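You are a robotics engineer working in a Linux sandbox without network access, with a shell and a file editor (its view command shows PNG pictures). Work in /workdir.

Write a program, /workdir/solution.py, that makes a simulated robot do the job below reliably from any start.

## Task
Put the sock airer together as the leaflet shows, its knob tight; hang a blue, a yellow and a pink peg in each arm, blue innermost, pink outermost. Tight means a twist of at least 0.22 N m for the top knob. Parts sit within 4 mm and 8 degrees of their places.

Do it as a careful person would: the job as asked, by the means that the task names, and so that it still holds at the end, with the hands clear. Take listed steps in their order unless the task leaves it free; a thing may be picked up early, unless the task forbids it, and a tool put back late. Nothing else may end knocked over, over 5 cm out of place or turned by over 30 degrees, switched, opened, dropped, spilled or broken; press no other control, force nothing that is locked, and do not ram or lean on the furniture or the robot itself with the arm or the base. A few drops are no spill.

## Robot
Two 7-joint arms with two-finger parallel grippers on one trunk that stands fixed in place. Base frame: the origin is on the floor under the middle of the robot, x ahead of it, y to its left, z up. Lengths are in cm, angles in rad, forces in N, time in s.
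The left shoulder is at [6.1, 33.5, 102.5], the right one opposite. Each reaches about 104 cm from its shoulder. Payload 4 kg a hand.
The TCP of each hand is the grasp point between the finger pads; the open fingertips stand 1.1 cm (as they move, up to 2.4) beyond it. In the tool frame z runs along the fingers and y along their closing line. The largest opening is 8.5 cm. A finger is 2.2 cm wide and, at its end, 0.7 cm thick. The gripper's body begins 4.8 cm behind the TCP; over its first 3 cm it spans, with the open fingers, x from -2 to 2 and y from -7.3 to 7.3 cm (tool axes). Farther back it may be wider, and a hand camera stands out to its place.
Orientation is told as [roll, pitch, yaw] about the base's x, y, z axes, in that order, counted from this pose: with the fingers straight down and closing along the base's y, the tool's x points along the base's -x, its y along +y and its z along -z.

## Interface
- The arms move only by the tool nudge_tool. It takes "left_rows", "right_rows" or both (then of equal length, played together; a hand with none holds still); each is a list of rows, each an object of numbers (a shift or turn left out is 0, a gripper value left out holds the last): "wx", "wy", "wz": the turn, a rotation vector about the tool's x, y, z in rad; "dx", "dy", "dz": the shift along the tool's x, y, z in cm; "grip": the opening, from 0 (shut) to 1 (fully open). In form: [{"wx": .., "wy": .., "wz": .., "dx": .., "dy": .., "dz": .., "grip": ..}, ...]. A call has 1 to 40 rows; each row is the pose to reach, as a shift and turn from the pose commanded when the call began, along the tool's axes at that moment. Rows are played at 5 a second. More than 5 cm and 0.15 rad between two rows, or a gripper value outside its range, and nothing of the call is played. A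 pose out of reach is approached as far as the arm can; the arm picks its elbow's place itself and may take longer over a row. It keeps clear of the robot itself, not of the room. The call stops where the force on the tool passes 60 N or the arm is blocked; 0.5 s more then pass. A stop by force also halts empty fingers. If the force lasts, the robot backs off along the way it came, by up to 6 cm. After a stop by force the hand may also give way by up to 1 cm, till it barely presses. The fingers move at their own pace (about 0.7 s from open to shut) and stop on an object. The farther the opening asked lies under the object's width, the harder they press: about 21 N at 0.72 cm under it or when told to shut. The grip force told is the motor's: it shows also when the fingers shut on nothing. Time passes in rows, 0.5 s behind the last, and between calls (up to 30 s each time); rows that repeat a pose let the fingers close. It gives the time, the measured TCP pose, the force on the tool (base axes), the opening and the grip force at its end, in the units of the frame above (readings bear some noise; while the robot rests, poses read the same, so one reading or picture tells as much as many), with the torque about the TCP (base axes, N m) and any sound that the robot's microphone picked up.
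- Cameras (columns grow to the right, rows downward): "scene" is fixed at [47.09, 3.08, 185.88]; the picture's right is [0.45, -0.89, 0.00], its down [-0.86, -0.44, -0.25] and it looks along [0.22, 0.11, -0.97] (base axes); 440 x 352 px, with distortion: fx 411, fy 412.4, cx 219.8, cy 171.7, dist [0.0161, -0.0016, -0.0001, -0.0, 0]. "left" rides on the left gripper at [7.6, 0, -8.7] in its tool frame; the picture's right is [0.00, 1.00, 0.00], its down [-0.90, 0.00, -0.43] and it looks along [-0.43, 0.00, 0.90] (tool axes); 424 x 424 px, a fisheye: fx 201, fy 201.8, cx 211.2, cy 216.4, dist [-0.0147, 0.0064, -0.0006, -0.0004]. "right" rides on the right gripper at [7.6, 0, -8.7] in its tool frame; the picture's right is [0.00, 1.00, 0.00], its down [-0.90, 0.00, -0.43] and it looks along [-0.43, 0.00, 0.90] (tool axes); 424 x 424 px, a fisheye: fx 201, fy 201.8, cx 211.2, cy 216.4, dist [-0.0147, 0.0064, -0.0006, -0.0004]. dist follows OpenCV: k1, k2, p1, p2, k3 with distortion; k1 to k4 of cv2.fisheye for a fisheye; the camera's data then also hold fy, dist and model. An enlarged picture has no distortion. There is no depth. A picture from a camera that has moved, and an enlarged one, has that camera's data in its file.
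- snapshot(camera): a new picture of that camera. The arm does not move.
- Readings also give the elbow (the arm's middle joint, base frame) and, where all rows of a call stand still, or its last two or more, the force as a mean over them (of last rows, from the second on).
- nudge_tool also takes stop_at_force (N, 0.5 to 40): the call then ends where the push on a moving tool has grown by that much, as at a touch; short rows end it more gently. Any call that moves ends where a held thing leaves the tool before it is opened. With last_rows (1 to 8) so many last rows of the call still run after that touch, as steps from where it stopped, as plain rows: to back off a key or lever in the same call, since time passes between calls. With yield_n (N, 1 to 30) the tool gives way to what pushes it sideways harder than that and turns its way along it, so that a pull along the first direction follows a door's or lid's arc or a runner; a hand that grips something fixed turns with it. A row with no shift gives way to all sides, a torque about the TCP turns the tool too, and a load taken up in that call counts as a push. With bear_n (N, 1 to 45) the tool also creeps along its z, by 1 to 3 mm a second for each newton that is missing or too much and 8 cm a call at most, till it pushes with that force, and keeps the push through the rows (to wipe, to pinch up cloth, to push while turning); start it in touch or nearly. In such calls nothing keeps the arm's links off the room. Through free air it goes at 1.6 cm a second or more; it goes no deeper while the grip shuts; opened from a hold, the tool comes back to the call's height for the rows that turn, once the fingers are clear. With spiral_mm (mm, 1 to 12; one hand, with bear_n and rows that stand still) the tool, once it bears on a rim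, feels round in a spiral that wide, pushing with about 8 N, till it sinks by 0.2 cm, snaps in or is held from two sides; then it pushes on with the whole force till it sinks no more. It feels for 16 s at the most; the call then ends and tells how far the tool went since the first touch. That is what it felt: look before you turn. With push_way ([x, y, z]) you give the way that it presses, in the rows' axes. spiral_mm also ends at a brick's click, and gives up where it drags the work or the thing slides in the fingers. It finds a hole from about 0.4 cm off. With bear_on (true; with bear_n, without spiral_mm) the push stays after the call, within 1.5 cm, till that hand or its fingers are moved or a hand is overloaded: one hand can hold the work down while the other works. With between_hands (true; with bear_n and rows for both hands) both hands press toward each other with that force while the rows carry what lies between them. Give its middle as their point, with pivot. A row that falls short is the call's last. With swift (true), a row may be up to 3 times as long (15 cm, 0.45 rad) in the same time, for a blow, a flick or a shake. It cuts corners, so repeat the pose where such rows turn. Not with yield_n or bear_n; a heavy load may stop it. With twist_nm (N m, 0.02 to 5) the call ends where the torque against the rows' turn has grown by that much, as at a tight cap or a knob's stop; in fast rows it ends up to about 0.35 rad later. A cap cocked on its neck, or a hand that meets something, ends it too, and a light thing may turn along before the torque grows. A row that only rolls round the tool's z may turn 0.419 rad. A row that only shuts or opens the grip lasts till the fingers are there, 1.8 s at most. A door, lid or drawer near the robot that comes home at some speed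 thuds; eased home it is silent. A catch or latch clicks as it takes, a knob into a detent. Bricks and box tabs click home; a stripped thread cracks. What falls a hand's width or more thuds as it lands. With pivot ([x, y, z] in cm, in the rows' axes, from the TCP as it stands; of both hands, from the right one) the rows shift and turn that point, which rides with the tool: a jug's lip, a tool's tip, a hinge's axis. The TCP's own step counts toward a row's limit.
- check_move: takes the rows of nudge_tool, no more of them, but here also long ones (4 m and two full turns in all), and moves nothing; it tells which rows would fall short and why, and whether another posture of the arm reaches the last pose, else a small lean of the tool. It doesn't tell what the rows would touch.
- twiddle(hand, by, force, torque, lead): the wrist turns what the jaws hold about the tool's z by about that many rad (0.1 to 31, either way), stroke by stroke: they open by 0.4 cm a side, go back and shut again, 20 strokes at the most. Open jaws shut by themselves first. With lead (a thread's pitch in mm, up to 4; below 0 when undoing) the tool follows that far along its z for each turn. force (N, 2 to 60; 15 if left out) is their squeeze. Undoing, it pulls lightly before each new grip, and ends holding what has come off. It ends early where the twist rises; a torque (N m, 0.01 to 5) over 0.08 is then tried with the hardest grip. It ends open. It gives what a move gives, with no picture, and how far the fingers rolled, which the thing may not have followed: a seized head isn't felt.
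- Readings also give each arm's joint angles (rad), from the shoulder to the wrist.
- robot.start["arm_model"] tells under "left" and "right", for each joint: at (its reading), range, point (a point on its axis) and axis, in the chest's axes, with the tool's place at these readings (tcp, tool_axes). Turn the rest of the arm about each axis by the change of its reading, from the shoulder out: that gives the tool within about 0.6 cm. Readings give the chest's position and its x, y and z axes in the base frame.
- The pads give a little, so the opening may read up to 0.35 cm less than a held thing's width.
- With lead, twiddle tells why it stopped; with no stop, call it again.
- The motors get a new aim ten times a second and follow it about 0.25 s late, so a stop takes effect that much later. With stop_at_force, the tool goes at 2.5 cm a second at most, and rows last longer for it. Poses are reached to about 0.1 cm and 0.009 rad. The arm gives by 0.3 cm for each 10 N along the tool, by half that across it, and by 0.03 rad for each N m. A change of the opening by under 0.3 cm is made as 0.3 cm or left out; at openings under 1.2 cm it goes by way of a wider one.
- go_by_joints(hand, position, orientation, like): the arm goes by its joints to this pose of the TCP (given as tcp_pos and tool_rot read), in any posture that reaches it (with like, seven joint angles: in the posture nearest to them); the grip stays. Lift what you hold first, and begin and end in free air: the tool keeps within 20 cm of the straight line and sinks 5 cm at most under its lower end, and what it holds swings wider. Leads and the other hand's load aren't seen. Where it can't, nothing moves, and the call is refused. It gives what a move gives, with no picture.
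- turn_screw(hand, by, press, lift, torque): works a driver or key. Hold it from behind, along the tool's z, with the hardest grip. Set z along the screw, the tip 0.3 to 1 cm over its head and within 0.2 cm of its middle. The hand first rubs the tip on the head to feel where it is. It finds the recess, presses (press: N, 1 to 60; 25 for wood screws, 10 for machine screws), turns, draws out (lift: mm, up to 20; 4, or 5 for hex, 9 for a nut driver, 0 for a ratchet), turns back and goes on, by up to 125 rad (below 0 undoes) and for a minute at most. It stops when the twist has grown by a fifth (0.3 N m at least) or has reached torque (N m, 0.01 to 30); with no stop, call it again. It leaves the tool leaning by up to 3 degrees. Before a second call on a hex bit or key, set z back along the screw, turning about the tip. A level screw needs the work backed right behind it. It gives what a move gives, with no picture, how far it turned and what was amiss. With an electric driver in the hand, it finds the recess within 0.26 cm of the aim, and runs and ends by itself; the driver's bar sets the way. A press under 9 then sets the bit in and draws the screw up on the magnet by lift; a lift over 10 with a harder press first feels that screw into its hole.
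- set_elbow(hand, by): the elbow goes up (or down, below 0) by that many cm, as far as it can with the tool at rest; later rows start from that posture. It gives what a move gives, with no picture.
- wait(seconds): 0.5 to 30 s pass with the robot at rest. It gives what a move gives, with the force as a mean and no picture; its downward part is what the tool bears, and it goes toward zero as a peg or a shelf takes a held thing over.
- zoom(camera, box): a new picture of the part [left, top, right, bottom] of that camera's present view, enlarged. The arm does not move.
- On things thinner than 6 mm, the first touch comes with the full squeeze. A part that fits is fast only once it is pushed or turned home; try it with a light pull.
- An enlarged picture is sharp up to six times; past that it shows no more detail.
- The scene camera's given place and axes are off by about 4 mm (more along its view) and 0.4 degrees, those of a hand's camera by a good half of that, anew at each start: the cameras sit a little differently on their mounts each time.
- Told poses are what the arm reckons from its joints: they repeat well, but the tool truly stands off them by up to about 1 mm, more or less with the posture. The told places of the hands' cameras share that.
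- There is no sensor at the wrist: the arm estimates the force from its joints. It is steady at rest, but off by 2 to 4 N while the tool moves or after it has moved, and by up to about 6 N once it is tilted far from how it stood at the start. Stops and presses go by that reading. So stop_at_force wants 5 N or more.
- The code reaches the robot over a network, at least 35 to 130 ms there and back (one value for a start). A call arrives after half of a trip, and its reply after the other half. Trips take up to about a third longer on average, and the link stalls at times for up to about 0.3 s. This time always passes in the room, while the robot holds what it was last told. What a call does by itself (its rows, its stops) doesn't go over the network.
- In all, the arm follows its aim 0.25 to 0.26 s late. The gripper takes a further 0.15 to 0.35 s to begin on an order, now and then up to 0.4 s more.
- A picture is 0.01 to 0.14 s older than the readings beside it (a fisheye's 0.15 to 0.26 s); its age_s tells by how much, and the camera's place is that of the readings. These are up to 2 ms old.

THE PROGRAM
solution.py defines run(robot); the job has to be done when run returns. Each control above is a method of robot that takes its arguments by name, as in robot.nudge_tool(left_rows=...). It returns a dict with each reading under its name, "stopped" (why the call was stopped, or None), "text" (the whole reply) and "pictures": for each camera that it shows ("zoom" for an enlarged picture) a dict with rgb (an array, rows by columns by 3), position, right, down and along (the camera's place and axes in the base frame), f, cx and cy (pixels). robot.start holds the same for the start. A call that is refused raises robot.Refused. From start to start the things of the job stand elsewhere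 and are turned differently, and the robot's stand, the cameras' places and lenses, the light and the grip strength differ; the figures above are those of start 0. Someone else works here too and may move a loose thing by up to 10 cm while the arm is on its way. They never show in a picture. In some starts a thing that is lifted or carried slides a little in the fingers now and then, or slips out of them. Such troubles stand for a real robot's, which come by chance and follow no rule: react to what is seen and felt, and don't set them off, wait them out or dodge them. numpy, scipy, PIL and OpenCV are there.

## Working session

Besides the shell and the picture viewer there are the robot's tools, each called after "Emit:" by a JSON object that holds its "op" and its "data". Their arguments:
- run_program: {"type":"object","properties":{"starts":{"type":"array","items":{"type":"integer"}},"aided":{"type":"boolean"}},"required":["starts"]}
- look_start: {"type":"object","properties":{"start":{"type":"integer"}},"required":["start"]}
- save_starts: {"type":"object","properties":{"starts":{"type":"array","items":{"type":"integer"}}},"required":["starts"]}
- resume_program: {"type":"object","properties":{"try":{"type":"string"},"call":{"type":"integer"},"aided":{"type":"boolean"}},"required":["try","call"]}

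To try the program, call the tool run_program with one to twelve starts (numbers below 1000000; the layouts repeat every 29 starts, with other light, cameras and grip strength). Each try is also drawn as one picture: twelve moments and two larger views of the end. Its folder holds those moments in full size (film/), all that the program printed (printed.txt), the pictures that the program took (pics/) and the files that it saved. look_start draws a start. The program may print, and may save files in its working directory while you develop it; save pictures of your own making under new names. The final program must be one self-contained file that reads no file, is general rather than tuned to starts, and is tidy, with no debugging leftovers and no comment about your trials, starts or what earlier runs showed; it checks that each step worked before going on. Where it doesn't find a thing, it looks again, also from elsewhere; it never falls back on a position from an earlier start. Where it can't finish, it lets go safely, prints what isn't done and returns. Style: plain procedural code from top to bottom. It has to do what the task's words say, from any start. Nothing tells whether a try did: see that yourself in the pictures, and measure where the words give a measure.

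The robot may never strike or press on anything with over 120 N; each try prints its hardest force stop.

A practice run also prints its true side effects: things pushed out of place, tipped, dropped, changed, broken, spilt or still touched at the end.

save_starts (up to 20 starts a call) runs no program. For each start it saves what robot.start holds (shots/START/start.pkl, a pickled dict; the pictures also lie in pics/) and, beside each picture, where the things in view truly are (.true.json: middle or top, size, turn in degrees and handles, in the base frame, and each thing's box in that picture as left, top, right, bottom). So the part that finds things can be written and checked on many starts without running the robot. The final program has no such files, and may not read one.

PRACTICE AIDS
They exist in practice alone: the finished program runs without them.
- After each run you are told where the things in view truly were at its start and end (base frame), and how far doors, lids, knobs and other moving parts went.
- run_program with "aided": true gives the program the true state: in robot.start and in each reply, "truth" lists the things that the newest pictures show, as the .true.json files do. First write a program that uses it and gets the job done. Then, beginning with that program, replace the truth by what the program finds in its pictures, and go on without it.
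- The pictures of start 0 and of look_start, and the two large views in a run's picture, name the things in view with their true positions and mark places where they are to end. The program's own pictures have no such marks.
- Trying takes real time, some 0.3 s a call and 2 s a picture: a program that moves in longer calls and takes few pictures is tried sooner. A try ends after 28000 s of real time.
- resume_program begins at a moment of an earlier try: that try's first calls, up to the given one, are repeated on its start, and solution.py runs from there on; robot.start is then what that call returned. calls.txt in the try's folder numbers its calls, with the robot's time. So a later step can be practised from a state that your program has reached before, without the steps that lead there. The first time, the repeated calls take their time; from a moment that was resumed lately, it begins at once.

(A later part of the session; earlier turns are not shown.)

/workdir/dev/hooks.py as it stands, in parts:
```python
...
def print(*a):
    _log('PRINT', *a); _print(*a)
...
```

```bash
cd /workdir; cat src/50_plan.py; cat dev/hooks.py
```

```text
# ---------------------------------------------------------------- choosing grasps

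FINGER_ROOM = 0.9
HOVER = pose((0, 0, -6))
CAMERA = np.array([7.6, 0, -8.7, 1])
HANDOVER_COST, PUT_DOWN_COST = 4.0, 25.0
# How many like positions a part has in its seat, and how far above the seat it first meets its host.
SYMMETRY = {"foot": 1, "post": 4, "hub": 4, "arm": 1, "knob": 12, "peg": 2}
ENTRY = {"foot": 0.0, "post": 3.0, "hub": 4.4, "arm": 2.0, "knob": 1.4, "peg": 4.6}


def fan(site, closing, inward, width, depths, most_lean, cost=0.0, room=FINGER_ROOM):
    """Grasps that lean about the closing line; the fingers pass the site by depth in the inward direction."""
    grasps = []
    for lean, depth, side in itertools.product(np.arange(-most_lean, most_lean + 1, 15) * DEG, depths, (1, -1)):
        along = turn(lean * closing) @ inward
        tip = site + inward * (depth - 0.45 - 0.65 * abs(np.sin(lean))) + 0.45 * along
        rotation = np.c_[side * np.cross(closing, along), side * closing, along]
        grasps.append((pose(tip - fingertip(width) * along, rotation), width, width + room, cost))
    return grasps


def skewed(site, closing, inward, width, depth, most_lean, skews):
    """Fans that are rolled or yawed off the faces by pairs of angles; the part turns to fit as the fingers shut."""
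    fans = []
    for (roll, yaw), side in itertools.product(skews, (1, -1)):
        skew = turn(side * roll * np.cross(closing, inward)) @ turn(side * yaw * inward)
        fans.append(fan(site, skew @ closing, skew @ inward, width, [depth], most_lean,
                        1.5 + 4 * (roll + abs(yaw)), 1.1 + roll + 2 * abs(yaw)))
    return fans


def grasp_list(kind):
    sideways = [(X, Y), (X, -Y), (Y, X), (Y, -X)]
    if kind == "foot":
        fans = [fan(3.7 * Z, closing, -Z, 3.2, [1.2], 45) for closing in (X, Y)]
    elif kind == "post":
        fans = [fan(12.5 * Z, closing, -Z, 1.6, [1.3], 30) for closing in (X, Y)]
        fans += [fan(z * Z, *way, 1.6, [0.65, 1.3], 60) for way in sideways for z in (3, 7.5, 11.5)]
        for way, z in itertools.product(sideways, (2, 11.5)):
            fans += skewed(z * Z, *way, 1.6, 0.4, 45, [(0.3, 0), (0, 0.3), (0, 0.6), (0.3, 0.6), (0.3, -0.6)])
    elif kind == "hub":
        fans = [fan(aside * np.cross(closing, Z), closing, inward, 5.6, [0.2, 0.8], 60, abs(aside))
                for closing in (X, Y) for inward in (Z, -Z) for aside in (-1.6, 0, 1.6)]
        fans += [fan(0 * Z, *way, 5.6, [-0.8], 30, 1.0) for way in sideways]
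        for closing, inward in itertools.product((X, Y), (Z, -Z)):
            fans += skewed(0 * Z, closing, inward, 5.6, 0.3, 60, [(0.15, 0), (0, 0.3), (0.15, 0.4), (0.15, -0.4)])
    elif kind == "knob":
        fans = [fan(0.8 * Z, turn(Z * angle * DEG) @ X, inward, 4.05, [0.55], 75)
                for angle in range(15, 180, 30) for inward in (Z, -Z)]
        fans += [fan(1.1 * Z, Z, turn(Z * angle * DEG) @ X, 2.2, [0.7], 0, 1.0) for angle in range(0, 360, 15)]
    elif kind == "peg":
        fans = [fan(-0.7 * Z, Y, -Z, 1.4, [0.45], 60), fan(-0.7 * Z, X, -Z, 2.0, [0.15, 0.45], 60, 0.5)]
        for closing, inward in sideways:
            fans.append(fan(-0.6 * Z, closing, inward, closing @ (2.0, 1.4, 0), [0.5], 60, 0.7))
            shank = closing @ (1.4, 0.9, 0)
            fans.append(fan(-4.4 * Z, closing, inward, shank, [0.35, 0.6], 60, 0.5))
            fans.append(fan(-3 * Z, Z, inward, 6.0, [0.35], 60, 2.0, 1.2))
            fans += skewed(-3 * Z, Z, inward, 6.0, 0.3, 67.5, [(0, 0.2), (0, 0.45)])
            fans += skewed(-5.3 * Z, closing, inward, shank, 0.3, 67.5, [(0.2, 0), (0, 0.25), (0, 0.55)])
            fans += skewed(-2.7 * Z, closing, inward, shank, 0.2, 45, [(0.2, 0), (0.4, 0), (0, 0.35)])
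    else:
        fans = [fan(x * X, Y, inward, 2.2, [0.25, 0.6, 1.1], 75)
                for x in (-5.2, -4.4, -3.4, 0, 3.4, 5.6) for inward in (Z, -Z)]
        fans += [fan(x * X, Y, inward, 2.2, [0.2, 0.5], 30, 0.7, 0.5) for x in range(-6, 7) for inward in (Z, -Z)]
        fans += [fan(x * X, Z, inward, 0.8, [-0.2, 0.3, 0.9], 60) for x in (-3.9, 0, 3.4, 6) for inward in (Y, -Y)]
        fans += [fan(TENON * X - 1.5 * Z, *way, 1.0, [0.45], 45, 1.0) for way in sideways + [(X, Z), (Y, Z)]]
        for skew, x, side in itertools.product((-0.6, -0.3, 0.3, 0.6), (-5.8, -4.6, 0, 5.6), (1, -1)):
            _, across, up = turn(X * skew).T
            fans.append(fan(x * X, across, side * up, 2.2, [0.6], 30, 6 * abs(skew), 1.1))
            fans.append(fan(x * X, up, side * across, 0.8, [0.4], 30, 6 * abs(skew), 1.8))
            fans.append(fan(x * X, turn(Z * skew) @ Y, side * Z, 2.2, [0.25], 45, 8 * abs(skew), 1 + 3 * abs(skew)))
    return sum(fans, [])


def grasp_table(kind, grasps):
    """The grasps as arrays, with the hand's boxes in the part's frame and costs for holding and for seating."""
    poses, widths, openings, costs = map(np.array, zip(*grasps))
    solids = SHAPES[kind]["solids"]
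    hands = np.array([placed(where, hand_solids(opening, width)) for where, width, opening, _ in grasps])
    pad = np.array([(x, 0, -z) for x in np.linspace(-0.95, 0.95, 8) for z in np.arange(0.05, 3, 0.1)])
    points = np.array([apply(where, pad + fingertip(width) * Z) for where, width in zip(poses, widths)])
    local = np.einsum("bak,gpbk->gpba", solids[:, 6:].reshape(-1, 3, 3), points[:, :, None] - solids[:, :3])
    contact = 6.6 * (np.abs(local) < solids[:, 3:6]).all(3).any(2).mean(1)
    palm = gaps(hands[:, 8], solids, 1.0)
    holding = np.where(palm > 0.2, costs + (1.1 / (contact + 0.1)) ** 2, np.inf)

    lean = np.arccos(np.clip(-poses[:, 2, 2], -1, 1))
    spot = TENON * X * (kind == "arm")
    lever = length((points[:, 95] - spot)[:, :2])
    camera = (poses @ CAMERA)[:, :2] - spot[:2]
    # The camera should see the end that goes in; an arm's tenon shows from its own side only.
    blindness = np.clip(1 + camera[:, 0] / 6, 0, 1) * 2 if kind == "arm" else np.clip(1 - length(camera) / 7.5, 0, 1)
    seating = (lean / (55 * DEG)) ** 2 + (lever / 2.5) ** 2 + (1.8 if kind == "peg" else 1.2) * blindness
    # A post that is seen end on doesn't show how it leans.
    seating += 3 * (kind == "post") * (length(camera) < 3)
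    by_the_shank = (kind == "peg") & (points[:, 95, 2] < -2)
    return {"poses": poses, "widths": widths, "openings": openings, "hands": hands, "holding": holding,
            "seating": np.where((lean < 80 * DEG) & ~by_the_shank, seating, np.inf)}


def obstacles(*subjects):
    """The table, the leaflet and all things but the subjects, as boxes."""
    known = [thing for thing in things("loose", "fitted", "missing", "fixed") if thing not in subjects]
    return np.concatenate([TABLE_TOP, state["leaflet"], solids_of(known)])


def bench_frame():
    """Midway between the two racks, with x along them and y away from the robot."""
    first, second = (thing["pose"] for thing in state["things"] if thing["kind"] == "board")
    return blend(first, second, 0.5)


def exposure(poses):
    """How likely a part that slips out of the fingers at these poses is to go over the table's edge."""
    places = apply(inverse(bench_frame()), poses[..., :3, 3])
    return np.clip(1 - (places[..., 1] + 6) / (4 + 0.5 * np.abs(places[..., 2])), 0, 1) ** 2


def crowding(hands, solids):
    """A cost for how near each of several sets of the hand's boxes comes to the solids."""
    margins = np.array([0, 0, 0.1, 0.15] * 2 + [0.5] * 6)
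    room = gaps(hands.reshape(-1, 15), solids, 1.3).reshape(-1, len(margins)) - margins
    costs = (0.7 * np.exp(-np.maximum(room, 0) / 0.09) + 0.2 * np.maximum(0.8 - room, 0) + 8 * np.maximum(-room, 0))
    return np.where(room.min(1, initial=1) > -0.45, costs.sum(1), np.inf)


def stance_costs(table, where, solids, base, rise, stretch_cost=0.0):
    """For each hand and grasp, the cost of holding a part there, and of coming and going."""
    poses = where @ table["poses"]
    risen, back = shifted(poses, Z * rise), poses @ pose(-3 * Z)
    costs = np.array([base + strain(hand, poses) + 0.2 * strain(hand, risen) + 0.1 * strain(hand, back)
                      + stretch_cost * (length(wrist_of(hand, risen)) > STRETCH - 0.6) for hand in HANDS])
    open_ones = np.isfinite(costs).any(0)
    costs[:, open_ones] += crowding(table["hands"][open_ones], placed(inverse(where), solids))
    return costs


def failures(poses):
    """A cost for tool poses near those that have been tried in vain."""
    return 4.0 * sum(np.abs((poses - one) * (2, 2, 2, 1)).max((-1, -2)) < 1 for one in state["tried"])


def picking_costs(part, solids=None):
    table, solids = state["grasps"][part["kind"]], obstacles(part) if solids is None else solids
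    poses = part["pose"] @ table["poses"]
    lean = np.arccos(np.clip(-poses[:, 2, 2], -1, 1))
    base = table["holding"] + failures(poses) + (lean / (70 * DEG)) ** 2
    if not part["standing"]:
        base += 3 * hidden((poses @ CAMERA)[:, :3], apply(part["pose"], SHAPES[part["kind"]]["middle"]), solids)
    return stance_costs(table, part["pose"], solids, np.where(lean < 85 * DEG, base, np.inf), 3)


def like_poses(kind, where):
    return [where @ spin(2 * np.pi * k / SYMMETRY[kind]) for k in range(SYMMETRY[kind])]


def seating_costs(part, where, table):
    """For each like position in the seat, each hand and each grasp, the cost of putting the part in.

    Grasps come out a little off, so those that are yet to be made should leave the arm some reach to spare.
    """
    room, stretch_cost = (1.5, 6.0) if len(table["poses"]) > 1 else (0.6, 0.0)
    return np.array([stance_costs(table, one, obstacles(part), table["seating"], ENTRY[part["kind"]] + room, stretch_cost)
                     for one in like_poses(part["kind"], where)])


def meeting_poses(kind):
    """Poses over the table in which a part might pass from hand to hand."""
    spots = apply(bench_frame(), [(x, 12, 0) for x in range(-36, 37, 12)])
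    spots = sorted(spots, key=lambda spot: max(length(spot - SHOULDER[hand]) for hand in HANDS))[:3]
    turns = Rotation.random(250, random_state=0).as_matrix()
    return np.array([pose(spot + Z * height - rotation @ SHAPES[kind]["middle"], rotation)
                     for spot in spots for height in (20, 30) for rotation in turns])


def meeting_strain(hand, meetings, grasp):
    """The strain of holding the part at each meeting, with the wrist on its own side and well up."""
    poses = meetings @ grasp
    wrists = wrist_of(hand, poses) + SHOULDER[hand]
    aside = SIDE[hand] * np.cross(unit(meetings[:, :3, 3] * (1, 1, 0)), wrists)[:, 2]
    cost = strain(hand, poses) + 0.2 * strain(hand, poses @ HOVER) + 0.3 * (1 + poses[:, 2, 2]) ** 2
    return np.where((aside > 8) & (wrists[:, 2] > 88), cost + failures(poses) + 0.01 * (poses[:, 2, 3] - 90), np.inf)


def best_handover(part, giver, table, before, after):
    """The cheapest way to pass a part on: its cost, the giver's and taker's grasps, and the meeting pose.

    before holds the costs so far for the giver's grasps in table, after those to come for the taker's.
    """
    taking, meetings, solids = state["grasps"][part["kind"]], meeting_poses(part["kind"]), obstacles(part)
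    after = after + taking["holding"] + HANDOVER_COST
    takers = np.argsort(after)[:min(np.isfinite(after).sum(), 120)]
    strains = np.array([meeting_strain(OTHER[giver], meetings, grasp) for grasp in taking["poses"][takers]])
    best = np.inf, None, None, None
    for given in np.argsort(before):
        if before[given] + after.min() + 0.5 >= best[0]:
            break
        costs = before[given] + after[takers] + crowding(taking["hands"][takers], grown(table["hands"][given], 0.6))
        fitting = np.nonzero(costs < best[0])[0]
        costs = costs[fitting, None] + strains[fitting] + meeting_strain(giver, meetings, table["poses"][given])
        for row, meeting in zip(*np.unravel_index(np.argsort(costs, None)[:200], costs.shape)):
            if costs[row, meeting] >= best[0]:
                break
            taken = takers[fitting[row]]
            if clearance(placed(meetings[meeting], np.r_[table["hands"][given], taking["hands"][taken]]), solids) > 3:
                best = costs[row, meeting], given, taken, meetings[meeting]
    return best


def passing_costs(part, giver, after):
    """For a spread of the giver's grasps, the rough cost of passing the part on and having it seated."""
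    table = state["grasps"][part["kind"]]
    takers = np.argsort(after + table["holding"])[:25]
    costs = np.full(len(table["poses"]), np.inf)
    firm = np.nonzero(table["holding"] < 1.5)[0]
    for given in np.random.default_rng(0).permutation(firm)[:250]:
        nearness = crowding(table["hands"][takers], grown(table["hands"][given], 0.8))
        costs[given] = HANDOVER_COST + 1.5 + np.min((after + table["holding"])[takers] + nearness)
    return costs


def best_way(part, where, table, before):
    """How to get a part into its seat from grasps with these costs so far.

    It goes straight into one of its like positions, or to a meeting with the other hand, or else is put down first.
    """
    totals = before + seating_costs(part, where, table)
    position, side, grasp = np.unravel_index(totals.argmin(), totals.shape)
    best = {"cost": totals.min(), "hand": HANDS[side], "grasp": grasp, "position": position, "meeting": None}
    if part["kind"] == "foot" or best["cost"] <= before.min() + HANDOVER_COST + 1.5:
        return best
    if best["cost"] > before.min() + PUT_DOWN_COST:
        side, grasp = np.unravel_index(before.argmin(), before.shape)
        best.update(cost=before.min() + PUT_DOWN_COST, hand=HANDS[side], grasp=grasp, position=None)
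    after = seating_costs(part, where, state["grasps"][part["kind"]]).min(0)
    for passes, (side, hand) in itertools.product((1, 2), enumerate(HANDS)):
        if before[side].min() + passes * (HANDOVER_COST + 1) + after[(side + passes) % 2].min() < best["cost"]:
            onward = after[1 - side] if passes == 1 else passing_costs(part, OTHER[hand], after[side])
            cost, grasp, taken, meeting = best_handover(part, hand, table, before[side], onward)
            if cost < best["cost"]:
                best.update(cost=cost, hand=hand, grasp=grasp, position=None, meeting=meeting, taken=taken)
    return best


def cheapest_pairing(costs):
    """The least sum of costs[..., part, seat] that gives each part a seat, and the seats in that order."""
    parts, seats = costs.shape[-2:]
    orders = np.array(list(itertools.permutations(range(seats), parts)))
    sums = costs[..., np.arange(parts), orders].sum(-1)
    return sums.min(-1), orders[sums.argmin(-1)]


def pair_costs(picking, seating):
    """The cost for each part and seat; where no one grasp serves both, that of a handover."""
    straight = (picking[:, None] + seating[..., None, :, :, :]).min((-1, -2))
    passed = picking.min((1, 2))[:, None] + seating.min((-1, -2))[..., None, :] + HANDOVER_COST + 2
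    return np.minimum(np.minimum(straight, passed), 99)


def next_pair(parts, seats):
    """Shares like parts out among their seats, and gives the pair that gains least by waiting."""
    kind, homes = parts[0]["kind"], [seat_pose(seat) for seat in seats]
    seating = np.array([seating_costs(parts[0], home, state["grasps"][kind]).min(0) for home in homes])
    in_the_end = np.r_[obstacles(*parts), placed(homes, SHAPES[kind]["solids"])]
    now, later = (pair_costs(np.array([picking_costs(part, solids) for part in parts]), seating)
                  for solids in (None, in_the_end))
    order = cheapest_pairing(now)[1]
    first = (now - 0.8 * later)[np.arange(len(parts)), order].argmin()
    return parts[first], seats[order[first]]


def building_site(foot):
    """A free place for the foot, well on the table, from which the hands reach the knob and all slots best."""
    table, solids = state["grasps"]["peg"], obstacles(foot)[1:]
    picking = np.array([picking_costs(peg) for peg in things("loose", "missing") if peg["colour"] == "pink"])
    upright = np.nonzero(np.isfinite(table["seating"]) & (table["widths"] == 1.4) & (table["holding"] < 0.7))[0]
    slots = np.array([like_poses("peg", spin(k * np.pi / 2) @ pose((13.2, 0, 20.1))) for k in range(4)])
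    on_arms = np.array([[spin(k * np.pi / 2) @ facing((2.8, 0, 23), np.pi, lean * DEG) for lean in (-30, 0, 30)]
                        for k in range(4)])
    sites = [(-0.5, foot["pose"])]
    for x, y in itertools.product(range(-8, 9, 2), range(3, 16, 2)):
        spot = bench_frame() @ pose((x, y, TABLE - BOARD))
        path = steps(foot["pose"], pose(spot[:3, 3], foot["pose"][:3, :3]), 2)
        room = clearance(placed(path, SHAPES["foot"]["solids"]), solids)
        if room > 0.7:
            sites += [(0.5 / room, spot @ spin(yaw * DEG)) for yaw in range(0, 90, 15)]

    def cost(site):
        extra, where = site
        aside = apply(inverse(bench_frame()), where[:3, 3])[0]
        poses = shifted((where @ slots)[:, :, None] @ table["poses"][upright], 6 * Z)
        seating = np.stack([strain(hand, poses).min(1) + table["seating"][upright] for hand in HANDS], 1)
        top = where[:3, 3] + 25 * Z
        turning = min(strain(hand, facing(top, heading_of(hand, top))) for hand in HANDS)
        pegging = cheapest_pairing(pair_costs(picking[..., upright], seating))[0]
        arming = np.min([strain(hand, where @ on_arms) for hand in HANDS], (0, 2), initial=6).sum()
        return extra + min(turning, 50) + 0.4 * pegging + 0.25 * arming + (aside / 6) ** 2 + 7 * exposure(poses).mean()

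    return min(sites, key=cost)[1]


def seat_pose(seat):
    return seat["host"]["part"]["pose"] @ seat["offset"]


def list_seats():
    """The leaflet's steps: each seat names the part that it takes, and lies at an offset on an earlier one."""
    def seat(name, host, offset):
        height = host["height"] + offset[2, 3] if host else TABLE
        return {"name": name, "host": host, "offset": offset, "height": height, "part": None, "done": False}

    foot = seat("foot", None, None)
    post = seat("post", foot, pose(2.2 * Z))
    hub = seat("hub", post, pose(14.6 * Z))
    arms = [seat("arm", hub, spin(k * np.pi / 2) @ pose((8, 0, 1.5))) for k in range(4)]
    pegs = [seat(f"{colour} peg", arm, pose((x, 0, 1.8))) for colour, x in SLOTS.items() for arm in arms]
    return [foot, post, hub, *arms, seat("knob", hub, pose(1.9 * Z)), *pegs]




# ======================= development hooks
import pickle as _pk, time as _tm, traceback as _tb, base64 as _b64, zlib as _zl
np.set_printoptions(precision=2, suppress=True, linewidth=250)
_D = {'calls': 0, 'truth': [], 'n': 0, 'views': [], 't0': _tm.time(), 'states': [], 'match': None}
_logf = open('log.txt', 'w')
def _log(*a):
    _logf.write('%4d %6.0f ' % (_D['calls'], state.get('reading', {}).get('clock', 0)) + ' '.join(str(x) for x in a) + '\n'); _logf.flush()
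def _wrap(name):
    def deco(f):
        g = globals()[name]
        globals()[name] = lambda *a, **k: f(g, *a, **k)
    return deco
_print = print
def print(*a):
    _log('PRINT', *a); _print(*a)
@_wrap('call')
def _(g, name, **k):
    try: r = g(name, **k)
    except Exception as e:
        _D['calls'] += 1; _log('REFUSED', name, e); raise
    _D['calls'] += 1
    if name == 'zoom': _D.setdefault('zooms', []).append(r['pictures']['zoom'])
    if name == 'zoom' and r.get('truth'): _D['truth'] = r['truth']
    h = k.get('hand') or ('left' if 'left_rows' in k else 'right')
    if r.get('stopped') or r.get('heard') or name in ('twiddle', 'go_by_joints') or 'twist_nm' in k:
        _log('  !', name, h, r.get('stopped'), r.get('heard'), r.get('fingers rolled', ''), r.get(h + '_tcp_pos'), 'F', r.get(h + '_force'), 'M', r.get(h + '_wrist_torque'))
    return r
_CEN = {'arm': (0, 0, -1), 'peg': (0, 0, -3), 'post': (0, 0, 8.95), 'foot': (0, 0, 2.6)}
def _err(t, W=None):
    W = t['pose'] if W is None else W
    m = apply(W, _CEN.get(t['kind'], (0, 0, 0))); tilt = np.arccos(np.clip(W[2, 2], -1, 1)) / DEG; yaw = np.arctan2(W[1, 0], W[0, 0]) / DEG
    s = '%s#%d %s y%.1f t%.1f' % (t['name'], t['number'], m, yaw, tilt)
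    c = [u for u in _D['truth'] if t['kind'] in u['name'] and (t['kind'] != 'peg' or t['colour'] in u['name'])]
    if c:
        u = min(c, key=lambda u: length(u['centre'] - m))
        if length(u['centre'] - m) < 3: s += ' ERR %s y%.0f t%.0f' % (m - u['centre'], (yaw - u['yaw'] + 45) % 90 - 45, tilt - u['tilt'])
    return s
@_wrap('locate')
def _(g, model, guesses, view, *a, **k):
    m = g(model, guesses, view, *a, **k); _D['match'] = model, m, view, guesses, a[1:]; return m
def _overlay(view, items):
    im = (255 * (np.clip(view['rgb'], 0, 255) / 255.) ** .8).astype('u1')
    for model, W in items:
        for u in visible_edges(model, W, view)[1]: cv2.circle(im, tuple(np.round(u * 16).astype(int).tolist()), 12, (255, 0, 0), -1, cv2.LINE_AA, 4)
    return im
def _keep(tag, t):
    if not _D['match']: return
    model, m, view, guesses, args = _D['match']; _D['match'] = None; _D['n'] += 1
    _log('  v%d' % _D['n'], tag, view['camera'], 'q%.2f e%.1f' % (m.share, m.evidence), _err(t, t['pose'] if tag == 'loose' else m.pose))
    _D['views'].append({'n': _D['n'], 'tag': tag, 'kind': t['kind'], 'colour': t['colour'], 'model': next((k for k, v in SHAPES.items() if v is model), {k: np.float32(v) for k, v in model.items()}), 'match': tuple(m), 'guesses': guesses, 'args': args, 'truth': _D['truth'],
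        'tool': tool(view['camera']), 'view': {**{k: v for k, v in view.items() if k not in ('rgb', 'chroma')}, 'jpg': cv2.imencode('.jpg', np.clip(view['rgb'] * .9, 0, 255).astype('u1'), [1, 97, cv2.IMWRITE_JPEG_SAMPLING_FACTOR, cv2.IMWRITE_JPEG_SAMPLING_FACTOR_444])[1]}})
def _measured(name, tag, pick):
    @_wrap(name)
    def _(g, *a):
        t = pick(*a)
        try: r = g(*a)
        finally: _keep(tag, t)
        if tag == 'seated': _log('  rise %.2f' % r)
        return r
_measured('measure_loose', 'loose', lambda h, p: p)
_measured('measure_host', 'host', lambda h, s: s['host']['part'])
_measured('height_in_seat', 'seated', lambda h, p, s: p)
@_wrap('measure_load')
def _(g, h, p, *aa, **k):
    L = state['load'][holder_of(p)]; a = L['hold']; r = g(h, p, *aa, **k); _keep('load', p)
    d = pose(-1.5 * Z) @ L['hold'] @ inverse(a) @ pose(1.5 * Z); _log('     moved in hand', d[:3, 3], turn_vector(d[:3, :3]) / DEG, 'op', reading(h, 'opening')); return r
@_wrap('measure_tenon')
def _(g, h, p):
    a = p['pose']; _D['match'] = None; g(h, p)
    if _D['match']: _keep('tenon', p); _log('     rolled by %.1f' % (turn_vector((inverse(a) @ p['pose'])[:3, :3])[0] / DEG))
@_wrap('align')
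def _(g, view, *a):
    r = g(view, *a); c = state['correction'][view['camera']]; _log('  ALIGN', view['camera'], '%.2f' % r, c[:3, 3], turn_vector(c[:3, :3]) / DEG); return r
@_wrap('look')
def _(g, *a):
    _D['zooms'] = []; v = g(*a)
    if _MAXSTEPS < 10: _D.setdefault('looks', []).append({'args': a, 'zooms': _D['zooms'], 'state': _frozen(), 'truth': _D['truth']})
    return v
@_wrap('tamp')
def _(g, *a):
    r = g(*a); _log('  TAMP %.2f' % r); return r
@_wrap('survey')
def _(g, view, *a):
    t = _tm.process_time(); r = g(view, *a); _D['n'] += 1
    _log('survey s%d' % _D['n'], view['camera'], 'cpu %.0f' % (_tm.process_time() - t), 'missing', [t['name'] for t in things('missing')])
    im = _overlay(dict(view, blockers=NO_BOXES), [(SHAPES[t['kind']], t['pose']) for t in things('loose', 'fitted')])
    cv2.imwrite('s%d.jpg' % _D['n'], im[..., ::-1], [1, 85])
    if things('missing'): _pk.dump(({**view, 'chroma': None, 'rgb': np.clip(view['rgb'], 0, 255).astype('u1')}, _frozen()), open('s%d.pkl' % _D['n'], 'wb'))
    return r
@_wrap('best_way')
def _(g, p, where, table, before):
    w = g(p, where, table, before); G = table['poses'][w['grasp']]
    _log('way', p['name'], w['hand'], 'cost %.1f' % w['cost'], 'HANDOVER' * (w['meeting'] is not None), 'g%d' % w['grasp'], 'at', G[:3, 3], 'z', G[:3, 2], 'y', G[:3, 1], 'hold %.1f' % table['holding'][w['grasp']]); return w
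@_wrap('route')
def _(g, h, goal, heights):
    t = _tm.process_time(); r = g(h, goal, heights); path = sum(r, []); o = OTHER[h]
    room = gaps(placed(path, body_of(h)), np.r_[obstacles(), limbs(o)[:2], placed(tool(o), body_of(o))], 2.5).reshape(len(path), -1).min(1)
    if room.min() < min(1.2, room[0] - .1, room[-1] - .1) or room.min() < 0 or len(heights) == 1 or not np.isfinite(strain(h, np.array(path)).max()):
        _log('  route', h, 'n', [len(x) for x in r], 'room %.1f (%.1f %.1f)' % (room.min(), room[0], room[-1]), 'strain', [round(float(strain(h, np.array(x)).max()), 1) for x in r], 'cpu %.1f' % (_tm.process_time() - t))
    return r
@_wrap('follow')
def _(g, h, path, **k):
    r = g(h, path, **k)
    if not r and not k: _log('  SHORT', h, path[-1][:3, 3], tool(h)[:3, 3], 'angle %.2f' % apart(path[-1], tool(h))[1], reading(h, 'joint angles'), np.array(posture(h, tool(h))), state['reading']['text'][:200].replace('\n', ' '))
    return r
@_wrap('press')
def _(g, h, goal, *a):
    r = g(h, goal, *a); L = state['load'][h]
    if L or not r: _log('  press', r, 'left', tool(h)[:3, 3] - goal[:3, 3], 'F', reading(h, 'force'), 'off seat %s' % (L['part']['pose'][:3, 3] - seat_pose(L['part']['seat'])[:3, 3]) if L and L['part'].get('seat') and L['part']['seat']['host']['part'] else '')
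    return r
@_wrap('is_contorted')
def _(g, h):
    r = g(h)
    if r: _log('  CONTORTED', h, reading(h, 'joint angles'), plain_joints(h, tool(h)))
    return r
_rng = np.random.default_rng()
class _Dropped(Exception): pass
@_wrap('do_step')
def _(g, seats):
    try: g(seats)
    except _Dropped: pass
@_wrap('build')
def _(g):
    g()
    while _DROP and undone() and 'peg' in undone()[0]['name']:
        name = undone()[0]['name']; print('GIVEUP', name)
        for s in undone():
            if s['name'] == name: s['done'] = True
        for t in missing(name): t['status'] = 'gone'
        g()
@_wrap('push_in')
def _(g, p, seat, position, misses):
    if p['kind'] != 'peg' and _rng.random() > .3: p['dropped'] = True
    if p['kind'] in _DROP and not p.get('dropped') and not misses:
        p['dropped'] = True; h = holder_of(p)
        goal = shifted(like_poses(p['kind'], seat_pose(seat))[position], (ENTRY[p['kind']] + 1.3) * Z + _rng.normal(size=3) * (1.5, 1.5, 0)) @ inverse(state['load'][h]['hold'])
        path = sum(route(h, goal, HEIGHTS), []); ok = [i for i in range(1, len(path)) if exposure(path[i]) < .2]
        if ok and not is_contorted(h):
            i = ok[min(int(_rng.uniform(0, 1.25) * len(ok)), len(ok) - 1)]
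            a, b = thinned(path[:i + 1]), thinned(path[i:] + path[-1:])[:3]
            follow(h, a[:-12]); a = a[-12:]; rows = rows_for(h, a + b + b[-1:] * 2); rows[h + '_rows'][max(len(a) - 2, 0)]['grip'] = min(float(reading(h, 'opening') + 1) / 8.5, 1)
            call('nudge_tool', **rows); state['aim'][h] = tool(h); _log('DROP', p['name'], 'bench', apply(inverse(bench_frame()), path[i][:3, 3]))
            state['load'][h] = None; lose(p); look_around(p['name'], 1); raise _Dropped()
    return g(p, seat, position, misses)
def _frozen():
    return _pk.dumps({k: v for k, v in state.items() if k not in ('robot', 'grasps', 'lens', 'first view')})
@_wrap('do_step')
def _(g, seats):
    _log('STEP', len(_D['states']), seats[0]['name'], len(seats), 'real %.0f cpu %.0f' % (_tm.time() - _D['t0'], _tm.process_time()))
    _D['states'].append((_D['calls'], _frozen()))
    if len(_D['states']) > _MAXSTEPS: raise KeyboardInterrupt
    return g(seats)
@_wrap('get_ready')
def _(g, *a):
    if not _RESUME:
        g(*a)
        if 'first view' in state: v = state['first view']; _pk.dump({**v, 'chroma': None, 'rgb': np.clip(v['rgb'], 0, 255).astype('u1')}, open('first.pkl', 'wb'))
        return
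    r = state['reading']; state.update(_pk.loads(_zl.decompress(_b64.b64decode(_RESUME)))); call('wait', seconds=.5)
@_wrap('wake')
def _(g, robot):
    if _RESUME and 'left_tcp_pos' not in robot.start: robot.start.update({k: v for k, v in robot.wait(seconds=.5).items() if k != 'pictures'})
    g(robot)
@_wrap('run')
def _(g, robot):
    try: g(robot)
    except KeyboardInterrupt: print('cut short')
    except Exception: print(_tb.format_exc()[-400:])
    _log('END real %.0f cpu %.0f' % (_tm.time() - _D['t0'], _tm.process_time()))
    if 'looks' in _D: _pk.dump({'looks': _D['looks'], 'lens': state['lens']}, open('looks.pkl', 'wb'))
    _pk.dump({'views': _D['views'], 'states': _D['states']}, open('z.pkl', 'wb'))
```

```bash
cd /workdir; dev/lg 049_start315 171 400 170 | head -120
```

```text
 171 307 v41 seated left q0.81 e18.0 arm#19 [63.23 21.45 89.12] y134.4 t1.4
 171 307 rise 0.00
 171 307 STEP 5 arm 2 real 903 cpu 140
 171 307 way arm left cost 4.7 g351 at [-4.37 0. 1.85] z [0.5 0. -0.87] y [-0. -1. -0.] hold 0.5
 174 314 v42 loose left q0.84 e23.3 arm#18 [65.25 -16.68 74.14] y-63.6 t14.5
 176 320 press None left [0.07 -0.04 -0.08] F [0.7 0.6 0.2] 
 177 320 v43 loose left q0.87 e24.4 arm#18 [65.17 -16.75 74.2] y-63.6 t14.3
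 180 324 v44 load left q0.81 e22.7 arm#18 [65.15 -16.68 76.24] y-63.5 t14.4
 180 324 way arm left cost 3.9 g0 at [-4.38 -0.13 1.78] z [0.51 0.08 -0.86] y [0. -1. -0.09] hold 0.5
 183 332 v45 host left q0.81 e19.7 hub#4 [68.76 15.75 88.82] y-45.6 t0.6
 184 332 v46 load left q0.81 e21.7 arm#18 [74.34 17.49 92.61] y-45.7 t0.5
 187 337 v47 load left q0.82 e22.0 arm#18 [74.43 10.01 92.61] y-45.2 t0.5
 191 344 press None left [0.09 -0.04 0.6] F [-0.1 1.6 1.6] off seat [0.14 -0.1 1.88]
 192 344 v48 load left q0.82 e22.6 arm#18 [74.5 9.95 91.18] y-45.7 t0.6
 193 346 way arm left cost 3.9 g0 at [-4.41 -0.14 1.79] z [0.52 0.08 -0.85] y [0. -1. -0.09] hold 0.5
 196 351 v49 host left q0.77 e18.0 hub#4 [68.75 15.72 88.82] y-44.9 t0.6
 197 351 v50 load left q0.83 e22.5 arm#18 [74.3 17.53 92.59] y-45.7 t1.0
 200 356 v51 load left q0.81 e21.8 arm#18 [74.44 10.08 92.6] y-44.9 t1.0
 204 362 press None left [0.14 -0.09 0.58] F [0.9 2.1 1.4] off seat [0.05 -0.02 1.8]
 205 362 v52 load left q0.81 e21.8 arm#18 [74.44 10.12 90.98] y-44.8 t2.8
 205 362 moved in hand [0.03 -0. -0.03] [-0.03 -2.65 0.05] op 2.21
 206 365 way arm left cost 3.9 g0 at [-4.49 -0.13 1.73] z [0.56 0.08 -0.83] y [0. -1. -0.09] hold 0.5
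 209 369 v53 host left q0.77 e18.0 hub#4 [68.77 15.73 88.81] y-44.7 t0.6
 210 369 v54 load left q0.84 e22.8 arm#18 [74.42 17.55 92.67] y-44.8 t0.8
 213 374 v55 load left q0.83 e22.7 arm#18 [74.43 10.07 92.66] y-44.6 t1.0
 218 382 press None left [0.12 -0.1 0.59] F [-0.7 2.3 2.7] off seat [0.16 -0.23 1.78]
 219 382 v56 load left q0.81 e21.9 arm#18 [74.61 9.9 91.02] y-44.6 t1.3
 220 384 way arm left cost 4.1 g0 at [-4.51 -0.13 1.72] z [0.57 0.08 -0.82] y [0. -1. -0.09] hold 0.5
 223 389 v57 host left q0.80 e19.0 hub#4 [68.83 15.69 88.82] y-44.4 t0.6
 224 389 v58 load left q0.85 e23.1 arm#18 [74.45 17.61 92.58] y-45.0 t0.5
 227 394 v59 load left q0.84 e23.2 arm#18 [74.55 10.07 92.62] y-44.4 t0.9
 232 401 press None left [0.1 -0.06 0.6] F [0. 2.5 1.3] off seat [0.19 0.06 1.84]
 233 401 v60 load left q0.79 e20.7 arm#18 [74.74 10.18 91.06] y-44.2 t1.0
 234 404 way arm left cost 4.3 g0 at [-4.54 -0.13 1.69] z [0.59 0.07 -0.8] y [0. -1. -0.09] hold 0.5
 237 408 v61 host left q0.76 e17.5 hub#4 [68.79 15.69 88.82] y-44.4 t0.6
 238 408 v62 load left q0.87 e24.1 arm#18 [74.52 17.62 92.63] y-44.4 t0.6
 241 413 v63 load left q0.81 e21.7 arm#18 [74.47 10.09 92.63] y-44.4 t0.7
 246 421 press None left [0.09 -0.1 0.41] F [1.9 1.3 1.] off seat [-0.06 -0.14 1.67]
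 247 421 v64 load left q0.80 e21.2 arm#18 [74.41 10.02 90.77] y-44.1 t3.6
 247 421 moved in hand [0.03 -0. -0.01] [0. -3.35 -0.01] op 2.21
 248 423 way arm left cost 4.9 g0 at [-4.61 -0.12 1.59] z [0.64 0.07 -0.77] y [0. -1. -0.09] hold 0.4
 251 428 v65 host left q0.71 e15.7 hub#4 [68.81 15.7 88.82] y-44.4 t0.6
 252 428 v66 load left q0.87 e23.8 arm#18 [74.49 17.62 92.59] y-44.4 t0.7
 255 433 v67 load left q0.83 e22.2 arm#18 [74.53 10.07 92.61] y-44.3 t0.8
 260 440 press None left [0.04 -0.08 0.5] F [1.2 3.2 2.] off seat [0.11 -0.23 1.75]
 261 440 v68 load left q0.83 e22.1 arm#18 [74.61 9.9 91.03] y-44.9 t1.2
 262 443 way arm left cost 5.2 g0 at [-4.63 -0.11 1.52] z [0.65 0.07 -0.75] y [0. -1. -0.09] hold 0.4
 265 448 v69 host left q0.74 e17.1 hub#4 [68.85 15.68 88.82] y-44.4 t0.6
 266 448 v70 load left q0.84 e22.5 arm#18 [74.57 17.54 92.6] y-44.5 t0.4
 269 453 v71 load left q0.80 e21.0 arm#18 [74.53 10.07 92.67] y-44.3 t0.9
 271 457 press None left [0.08 -0.08 0.56] F [1.2 1.9 0.5] off seat [0.03 0.1 1.84]
 272 457 v72 load left q0.84 e22.4 arm#18 [74.57 10.25 90.98] y-44.2 t2.6
 272 457 moved in hand [0.02 -0. -0.01] [-0.03 -2.8 0.03] op 2.21
 273 459 way arm left cost 5.8 g0 at [-4.7 -0.11 1.43] z [0.69 0.07 -0.72] y [0. -1. -0.09] hold 0.4
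 276 464 v73 host left q0.81 e19.1 hub#4 [68.81 15.68 88.82] y-44.4 t0.6
 277 464 v74 load left q0.85 e22.8 arm#18 [74.56 17.59 92.62] y-44.3 t0.5
 280 468 v75 load left q0.83 e22.0 arm#18 [74.51 10.11 92.73] y-44.3 t0.6
 284 475 press None left [-0.02 -0.03 0.12] F [2. 2.7 1.9] off seat [-0.12 -0.21 1.34]
 285 475 v76 load left q0.82 e21.6 arm#18 [74.41 9.89 90.67] y-44.3 t0.6
 286 478 press None left [0.31 -0.31 2.11] F [1.9 0.9 2.6] off seat [0.24 -0.5 0.81]
 287 478 v77 load left q0.82 e20.3 arm#18 [74.65 9.78 89.69] y-43.5 t7.2
 287 478 moved in hand [0.04 -0.01 -0.06] [-0.01 -8.39 0.01] op 2.21
 289 482 press None left [0.2 -0.11 2.44] F [1.8 1.1 3.2] off seat [0.42 -0.55 0.13]
 290 482 v78 load left q0.84 e21.2 arm#18 [74.82 9.68 89.46] y-43.7 t10.1
 294 488 way arm left cost 13.1 HANDOVER g0 at [-4.85 -0.08 1.1] z [0.8 0.06 -0.59] y [0. -1. -0.09] hold 0.3
 297 493 v79 load left q0.78 e19.1 arm#18 [70.04 5.65 92.83] y-43.8 t23.5
 299 501 ! nudge_tool right None thud [67.49, -2.2, 91.29] F [3.7, -2.4, -3.9] M [0.51, -0.4, 0.08]
 301 502 v80 load right q0.81 e11.9 arm#18 [69.96 5.82 93.] y-43.5 t24.2
 305 509 press None left [0.05 -0.08 -0.06] F [4.4 -2.6 -5.1] 
 306 509 v81 load right q0.75 e11.6 arm#18 [70. 5.86 93.04] y-44.3 t24.7
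 306 509 moved in hand [0.01 -0.14 -0.02] [-0.22 -0.04 1.55] op 1.76
 312 522 v82 load right q0.66 e11.6 arm#18 [69.91 5.79 93.01] y-42.9 t24.0
 316 538 press None left [0.05 0.01 0.01] F [1.4 0.9 -0.3] off seat [-7.33 -37.76 -16.33]
 318 541 PRINT Trying again: the arm has to be taken anew.
 346 546 survey s83 scene cpu 21 missing ['yellow peg']
 346 546 STEP 6 arm 2 real 1378 cpu 189
 346 546 way arm right cost 4.8 g242 at [-3.43 0. 1.85] z [-0.5 0. -0.87] y [0. 1. 0.] hold 0.5
 350 579 v84 loose right q0.92 e25.8 arm#17 [73.08 -19.45 74.49] y98.3 t2.6
 350 579 way arm right cost 5.4 g242 at [-3.43 0. 1.85] z [-0.5 0. -0.87] y [0. 1. 0.] hold 0.5
 353 583 v85 loose right q0.91 e25.5 arm#17 [73.07 -19.47 74.47] y98.2 t2.5
 357 591 press None left [-0.04 0.01 0.02] F [1.9 -2.2 -2.] 
 358 591 v86 loose right q0.80 e11.3 arm#17 [73.24 -19.49 74.66] y98.3 t8.6
 361 596 v87 load right q0.58 e6.3 arm#17 [73.23 -19.43 76.83] y98.0 t8.6
 361 596 way arm right cost 4.8 g0 at [-3.53 -0.21 1.64] z [-0.5 0.13 -0.86] y [0. 0.99 0.15] hold 0.4
 364 603 v88 host right q0.17 e-7.1 hub#4 [68.5 15.51 88.8] y-43.2 t0.0
 364 603 PRINT Trying again: the hub is not in its place.
 394 612 survey s89 scene cpu 15 missing []
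 394 612 STEP 7 arm 2 real 1485 cpu 211
 394 612 way arm right cost 4.8 g0 at [-3.53 -0.21 1.64] z [-0.5 0.13 -0.86] y [0. 0.99 0.15] hold 0.4
 397 636 v90 host right q0.14 e-7.2 hub#4 [68.78 15.49 88.8] y-42.6 t0.2
 397 636 PRINT Trying again: the hub is not in its place.
```

```bash
cd /workdir; cat dev/q5.py; python dev/q5.py 2>&1 | tail -40
```

```text
import glob,re,sys,numpy as np
R=[]
for pre in sys.argv[1:]:
  for d in sorted(glob.glob('/workdir/runs/%s*'%pre)):
    if '048_start311' in d: continue
    for st in re.split(r'(?=^ *\d+ +\d+ STEP)',open(d+'/log.txt').read(),flags=re.M)[1:]:
        L=st.split('\n')
        if ' arm ' not in L[0]: continue
        idx=[i for i,l in enumerate(L) if ' way ' in l and ' g0 ' in l and 'HANDOVER' not in l]
        if not idx: continue
        at,z,y=[np.array(x.split(),float) for x in re.findall(r'\[(.*?)\]',L[idx[0]])]
        rb=re.search(r'rolled by (\S+)',L[idx[0]-1]); ops=[float(l.split()[-1]) for l in L[idx[0]-3:] if ' op ' in l]
        if abs(y[1])<.9: continue
        err=next((re.search(r't(\S+) ERR.* t(\S+)',l) for l in L[idx[0]:] if ' load ' in l),None)
        R.append((bool(rb),round(np.degrees(np.arcsin(y[2]*np.sign(y[1]))),1),float(rb.group(1)) if rb else None,round(np.mean(ops),3),len(idx)-1,d[-12:-9]+d[-4:],L[0].split()[0],float(err.group(2)) if err else None,'HANDOVER' in st))
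print('blind');  print(*['%s op%s m%d %s@%s e%s'%(r[1],r[3],r[4],r[5],r[6],r[7]) for r in sorted(R,key=lambda r:abs(r[1])) if not r[0]],sep='\n')
print('seen'); print(*['%s(%s) op%.2f m%d%s'%(r[1],r[2],r[3],r[4],'H'*r[8]) for r in sorted(R,key=lambda r:abs(r[1])) if r[0] and (abs(r[1])>1.6 or abs(r[2])>1.6 or r[4])],sep='; '); print(sum(r[0] for r in R))
blind

seen

0
```

```bash
cd /workdir; python dev/q5.py 036 037 048 049 2>&1 | cut -c1-1500 | tail -70
```

```text
numpy/_core/fromnumeric.py:3860: RuntimeWarning: Mean of empty slice.
  return _methods._mean(a, axis=axis, dtype=dtype,
numpy/_core/_methods.py:144: RuntimeWarning: invalid value encountered in scalar divide
  ret = ret.dtype.type(ret / rcount)
blind
0.0 op2.2 m0 037t123@387 e-0.0
-0.0 op2.2 m0 037t126@302 e1.0
0.0 op2.2 m0 037t133@455 e-0.0
-0.0 op2.21 m0 037t134@115 e-1.0
-0.0 op2.21 m0 037t134@215 e-0.0
0.0 op2.19 m0 037t136@224 e1.0
-0.0 op2.347 m0 037t139@309 e-1.0
-0.0 op2.21 m0 037t140@261 eNone
-0.0 op2.21 m0 037t140@304 eNone
-0.0 op2.355 m0 037t140@347 e-1.0
0.0 op2.21 m0 037t141@219 e-0.0
-0.0 op2.2 m0 037t210@159 e-1.0
-0.0 op2.21 m0 048t301@249 eNone
0.0 op2.19 m0 048t302@232 eNone
-0.0 op2.2 m0 048t305@124 eNone
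-0.0 op2.2 m0 048t305@157 eNone
-0.0 op2.2 m0 048t305@186 eNone
-0.0 op2.338 m0 049t313@230 eNone
0.0 op2.2 m0 049t316@208 eNone
0.0 op2.2 m0 049t317@173 eNone
-0.0 op2.21 m0 049t319@202 eNone
0.0 opnan m0 049t319@283 eNone
0.0 opnan m0 049t319@319 eNone
0.0 opnan m0 049t319@356 eNone
0.0 opnan m0 049t319@393 eNone
-0.0 op2.2 m0 049t321@242 eNone
-0.6 op2.298 m1 037t139@209 e11.0
0.6 op2.2 m0 048t304@265 eNone
0.6 op2.19 m0 049t314@217 eNone
-0.6 op2.347 m0 049t318@416 eNone
4.0 op2.24 m0 048t310@263 eNone
5.2 op2.135 m7 049t315@171 eNone
8.6 op2.21 m0 049t315@346 eNone
8.6 opnan m0 049t315@394 eNone
-9.2 op2.2 m8 037t123@159 e-7.0
seen
0.0(-0.5) op2.19 m1; -0.6(-0.0) op2.21 m1; 0.6(-0.9) op2.19 m1; -1.1(1.8) op2.23 m1; 1.1(-1.4) op2.20 m2; 1.7(-1.2) op2.21 m0; 1.7(-2.1) op2.20 m0; 1.7(-1.3) op2.21 m0; -1.7(1.0) op2.21 m0; 1.7(-1.8) op2.20 m0H; 1.7(-1.4) op2.21 m0; 1.7(-1.2) op2.21 m0; 1.7(-1.3) op2.21 m0H; 1.7(-1.7) op2.20 m0; 1.7(-1.6) op2.20 m0; 1.7(-0.2) op2.21 m0; 1.7(-1.6) op2.19 m0; 1.7(-1.8) op2.20 m0; 2.3(-2.3) op2.22 m0; 2.3(-2.3) op2.20 m0; 2.3(-1.8) op2.21 m0; 5.2(-4.7) op2.21 m2H; 5.2(-4.9) op2.24 m0
121
```

```bash
cd /workdir; cat > dev/q6.py <<'E'
import glob,re,sys
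for d in sorted(glob.glob('/workdir/runs/0*')):
    try: L=open(d+'/log.txt').read().split('\n')
    except: continue
    for i,l in enumerate(L):
        m=re.search(r'press .*off seat \[(.*?)\]',l)
        if not m: continue
        o=[float(x) for x in m.group(1).split()]
        if abs(o[0])>3 or abs(o[1])>3: continue
        n=re.search(r'load \w+ q(\S+) e\S+ ([a-z ]+)#\d+ \[(.*?)\] y\S+ t(\S+)',L[i+1])
        if not n: continue
        t=float(n.group(4)); 
        nxt=[x for x in L[i+2:i+5] if 'moved in' not in x][0]
        c0,c1=int(L[i+1].split()[0]),int(nxt.split()[0])
        if (t>7 and 'peg' not in n.group(2)) or t>25 or (' way ' in nxt and c1-c0>=3):
            print(d[-12:],c0,n.group(2),'q',n.group(1),o,n.group(3),'t',t,'| next',c1-c0,' '.join(nxt.split()[2:6]))
E
python dev/q6.py | cut -c1-170
```

```text
037_start123 653 blue peg q 0.80 [0.44, 0.11, -0.85] 75.67 25.23 91.26 t 78.4 | next 3 way blue peg left
037_start133 80 post q 0.40 [0.98, 0.68, 3.44] 64.5 21.  86.7 t 20.7 | next 1 way post left cost
037_start133 96 post q 0.43 [0.02, -0.07, 2.94] 63.17 20.12 86.43 t 22.2 | next 1 way post left cost
037_start133 108 post q 0.49 [0.17, 0.09, 2.9] 63.58 17.96 86.19 t 15.0 | next 1 way post left cost
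037_start210 484 blue peg q 0.74 [0.3, -0.07, -0.75] 75.66 24.81 91.58 t 81.5 | next 3 way blue peg left
037_start235 472 blue peg q 0.76 [0.04, 0.06, 4.34]  56.45 -39.72  93.45 t 0.6 | next 3 way blue peg right
037_start235 790 pink peg q 0.65 [0.17, -0.13, 4.12]  61.69 -58.65  93.2  t 0.4 | next 3 way pink peg right
037_start235 807 pink peg q 0.62 [0.09, -0.19, 4.1]  61.81 -58.31  93.02 t 1.6 | next 3 way pink peg right
048_start304 540 blue peg q 0.73 [0.13, -0.13, 4.37] 70.06 16.52 93.47 t 0.7 | next 3 way blue peg left
048_start304 557 blue peg q 0.72 [0.01, 0.06, 4.31] 69.91 16.73 93.41 t 0.9 | next 3 way blue peg left
048_start304 574 blue peg q 0.72 [0.07, -0.15, 4.29] 70.01 16.54 93.39 t 1.4 | next 3 way blue peg left
048_start304 591 blue peg q 0.71 [0.1, 0.07, 4.27] 70.07 16.77 93.39 t 0.5 | next 3 way blue peg left
048_start304 608 blue peg q 0.70 [-0.15, -0.1, 4.25] 69.79 16.6  93.37 t 0.6 | next 3 way blue peg left
048_start304 625 blue peg q 0.73 [0.23, -0.15, 4.26] 70.17 16.6  93.37 t 1.3 | next 3 way blue peg left
048_start304 640 blue peg q 0.73 [-0.03, 0.16, 4.28] 69.91 16.83 93.4  t 1.2 | next 3 way blue peg left
048_start304 657 blue peg q 0.70 [-0.08, -0.24, 4.26] 69.84 16.49 93.37 t 1.1 | next 3 way blue peg left
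048_start309 675 yellow peg q 0.49 [0.57, -0.06, 3.87] 41.18 56.34 93.02 t 2.0 | next 4 way yellow peg left
048_start309 725 yellow peg q 0.58 [0.43, 0.13, 3.84] 41.15 56.61 93.02 t 0.8 | next 4 way yellow peg left
048_start309 775 yellow peg q 0.59 [0.41, -0.04, 3.9] 41.22 56.47 93.03 t 0.8 | next 4 way yellow peg left
048_start309 825 yellow peg q 0.56 [0.47, 0.07, 3.88] 41.2  56.61 93.   t 1.5 | next 4 way yellow peg left
048_start311 354 hub q 0.41 [0.09, -0.08, 4.45] 72.93 11.23 92.61 t 16.4 | next 1 way hub left cost
048_start311 371 hub q 0.38 [-0.07, 0.07, 4.45] 73.12 11.34 92.53 t 17.0 | next 1 way hub left cost
048_start311 388 hub q 0.39 [0.08, -0.17, 4.46] 73.29 11.09 92.58 t 17.8 | next 1 way hub left cost
048_start311 405 hub q 0.40 [0.12, 0.1, 4.43] 72.96 11.38 92.64 t 16.7 | next 1 way hub left cost
048_start311 422 hub q 0.35 [-0.17, -0.05, 4.47] 72.78 11.24 92.52 t 25.3 | next 1 way hub left cost
048_start311 439 hub q 0.40 [0.21, -0.21, 4.45] 73.27 11.08 92.46 t 15.7 | next 1 way hub left cost
048_start311 473 hub q 0.41 [0.02, -0.24, 4.46] 73.23 11.   92.52 t 17.0 | next 1 way hub left cost
048_start311 611 arm q 0.55 [0.02, -0.2, -0.13] 72.61  3.5  87.69 t 15.0 | next 3 v105 host left q0.35
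049_start315 287 arm q 0.82 [0.24, -0.5, 0.81] 74.65  9.78 89.69 t 7.2 | next 2 ! nudge_tool left stopped
049_start315 290 arm q 0.84 [0.42, -0.55, 0.13] 74.82  9.68 89.46 t 10.1 | next 4 way arm left cost
049_start317 888 pink peg q 0.42 [-0.56, -0.91, -0.81]  53.75 -61.95  88.67 t 29.3 | next 3 v212 host right q0.76
049_start322 833 pink peg q 0.58 [-0.46, -0.92, -0.97]  46.04 -53.16  89.1  t 49.2 | next 3 v214 host right q0.66
```

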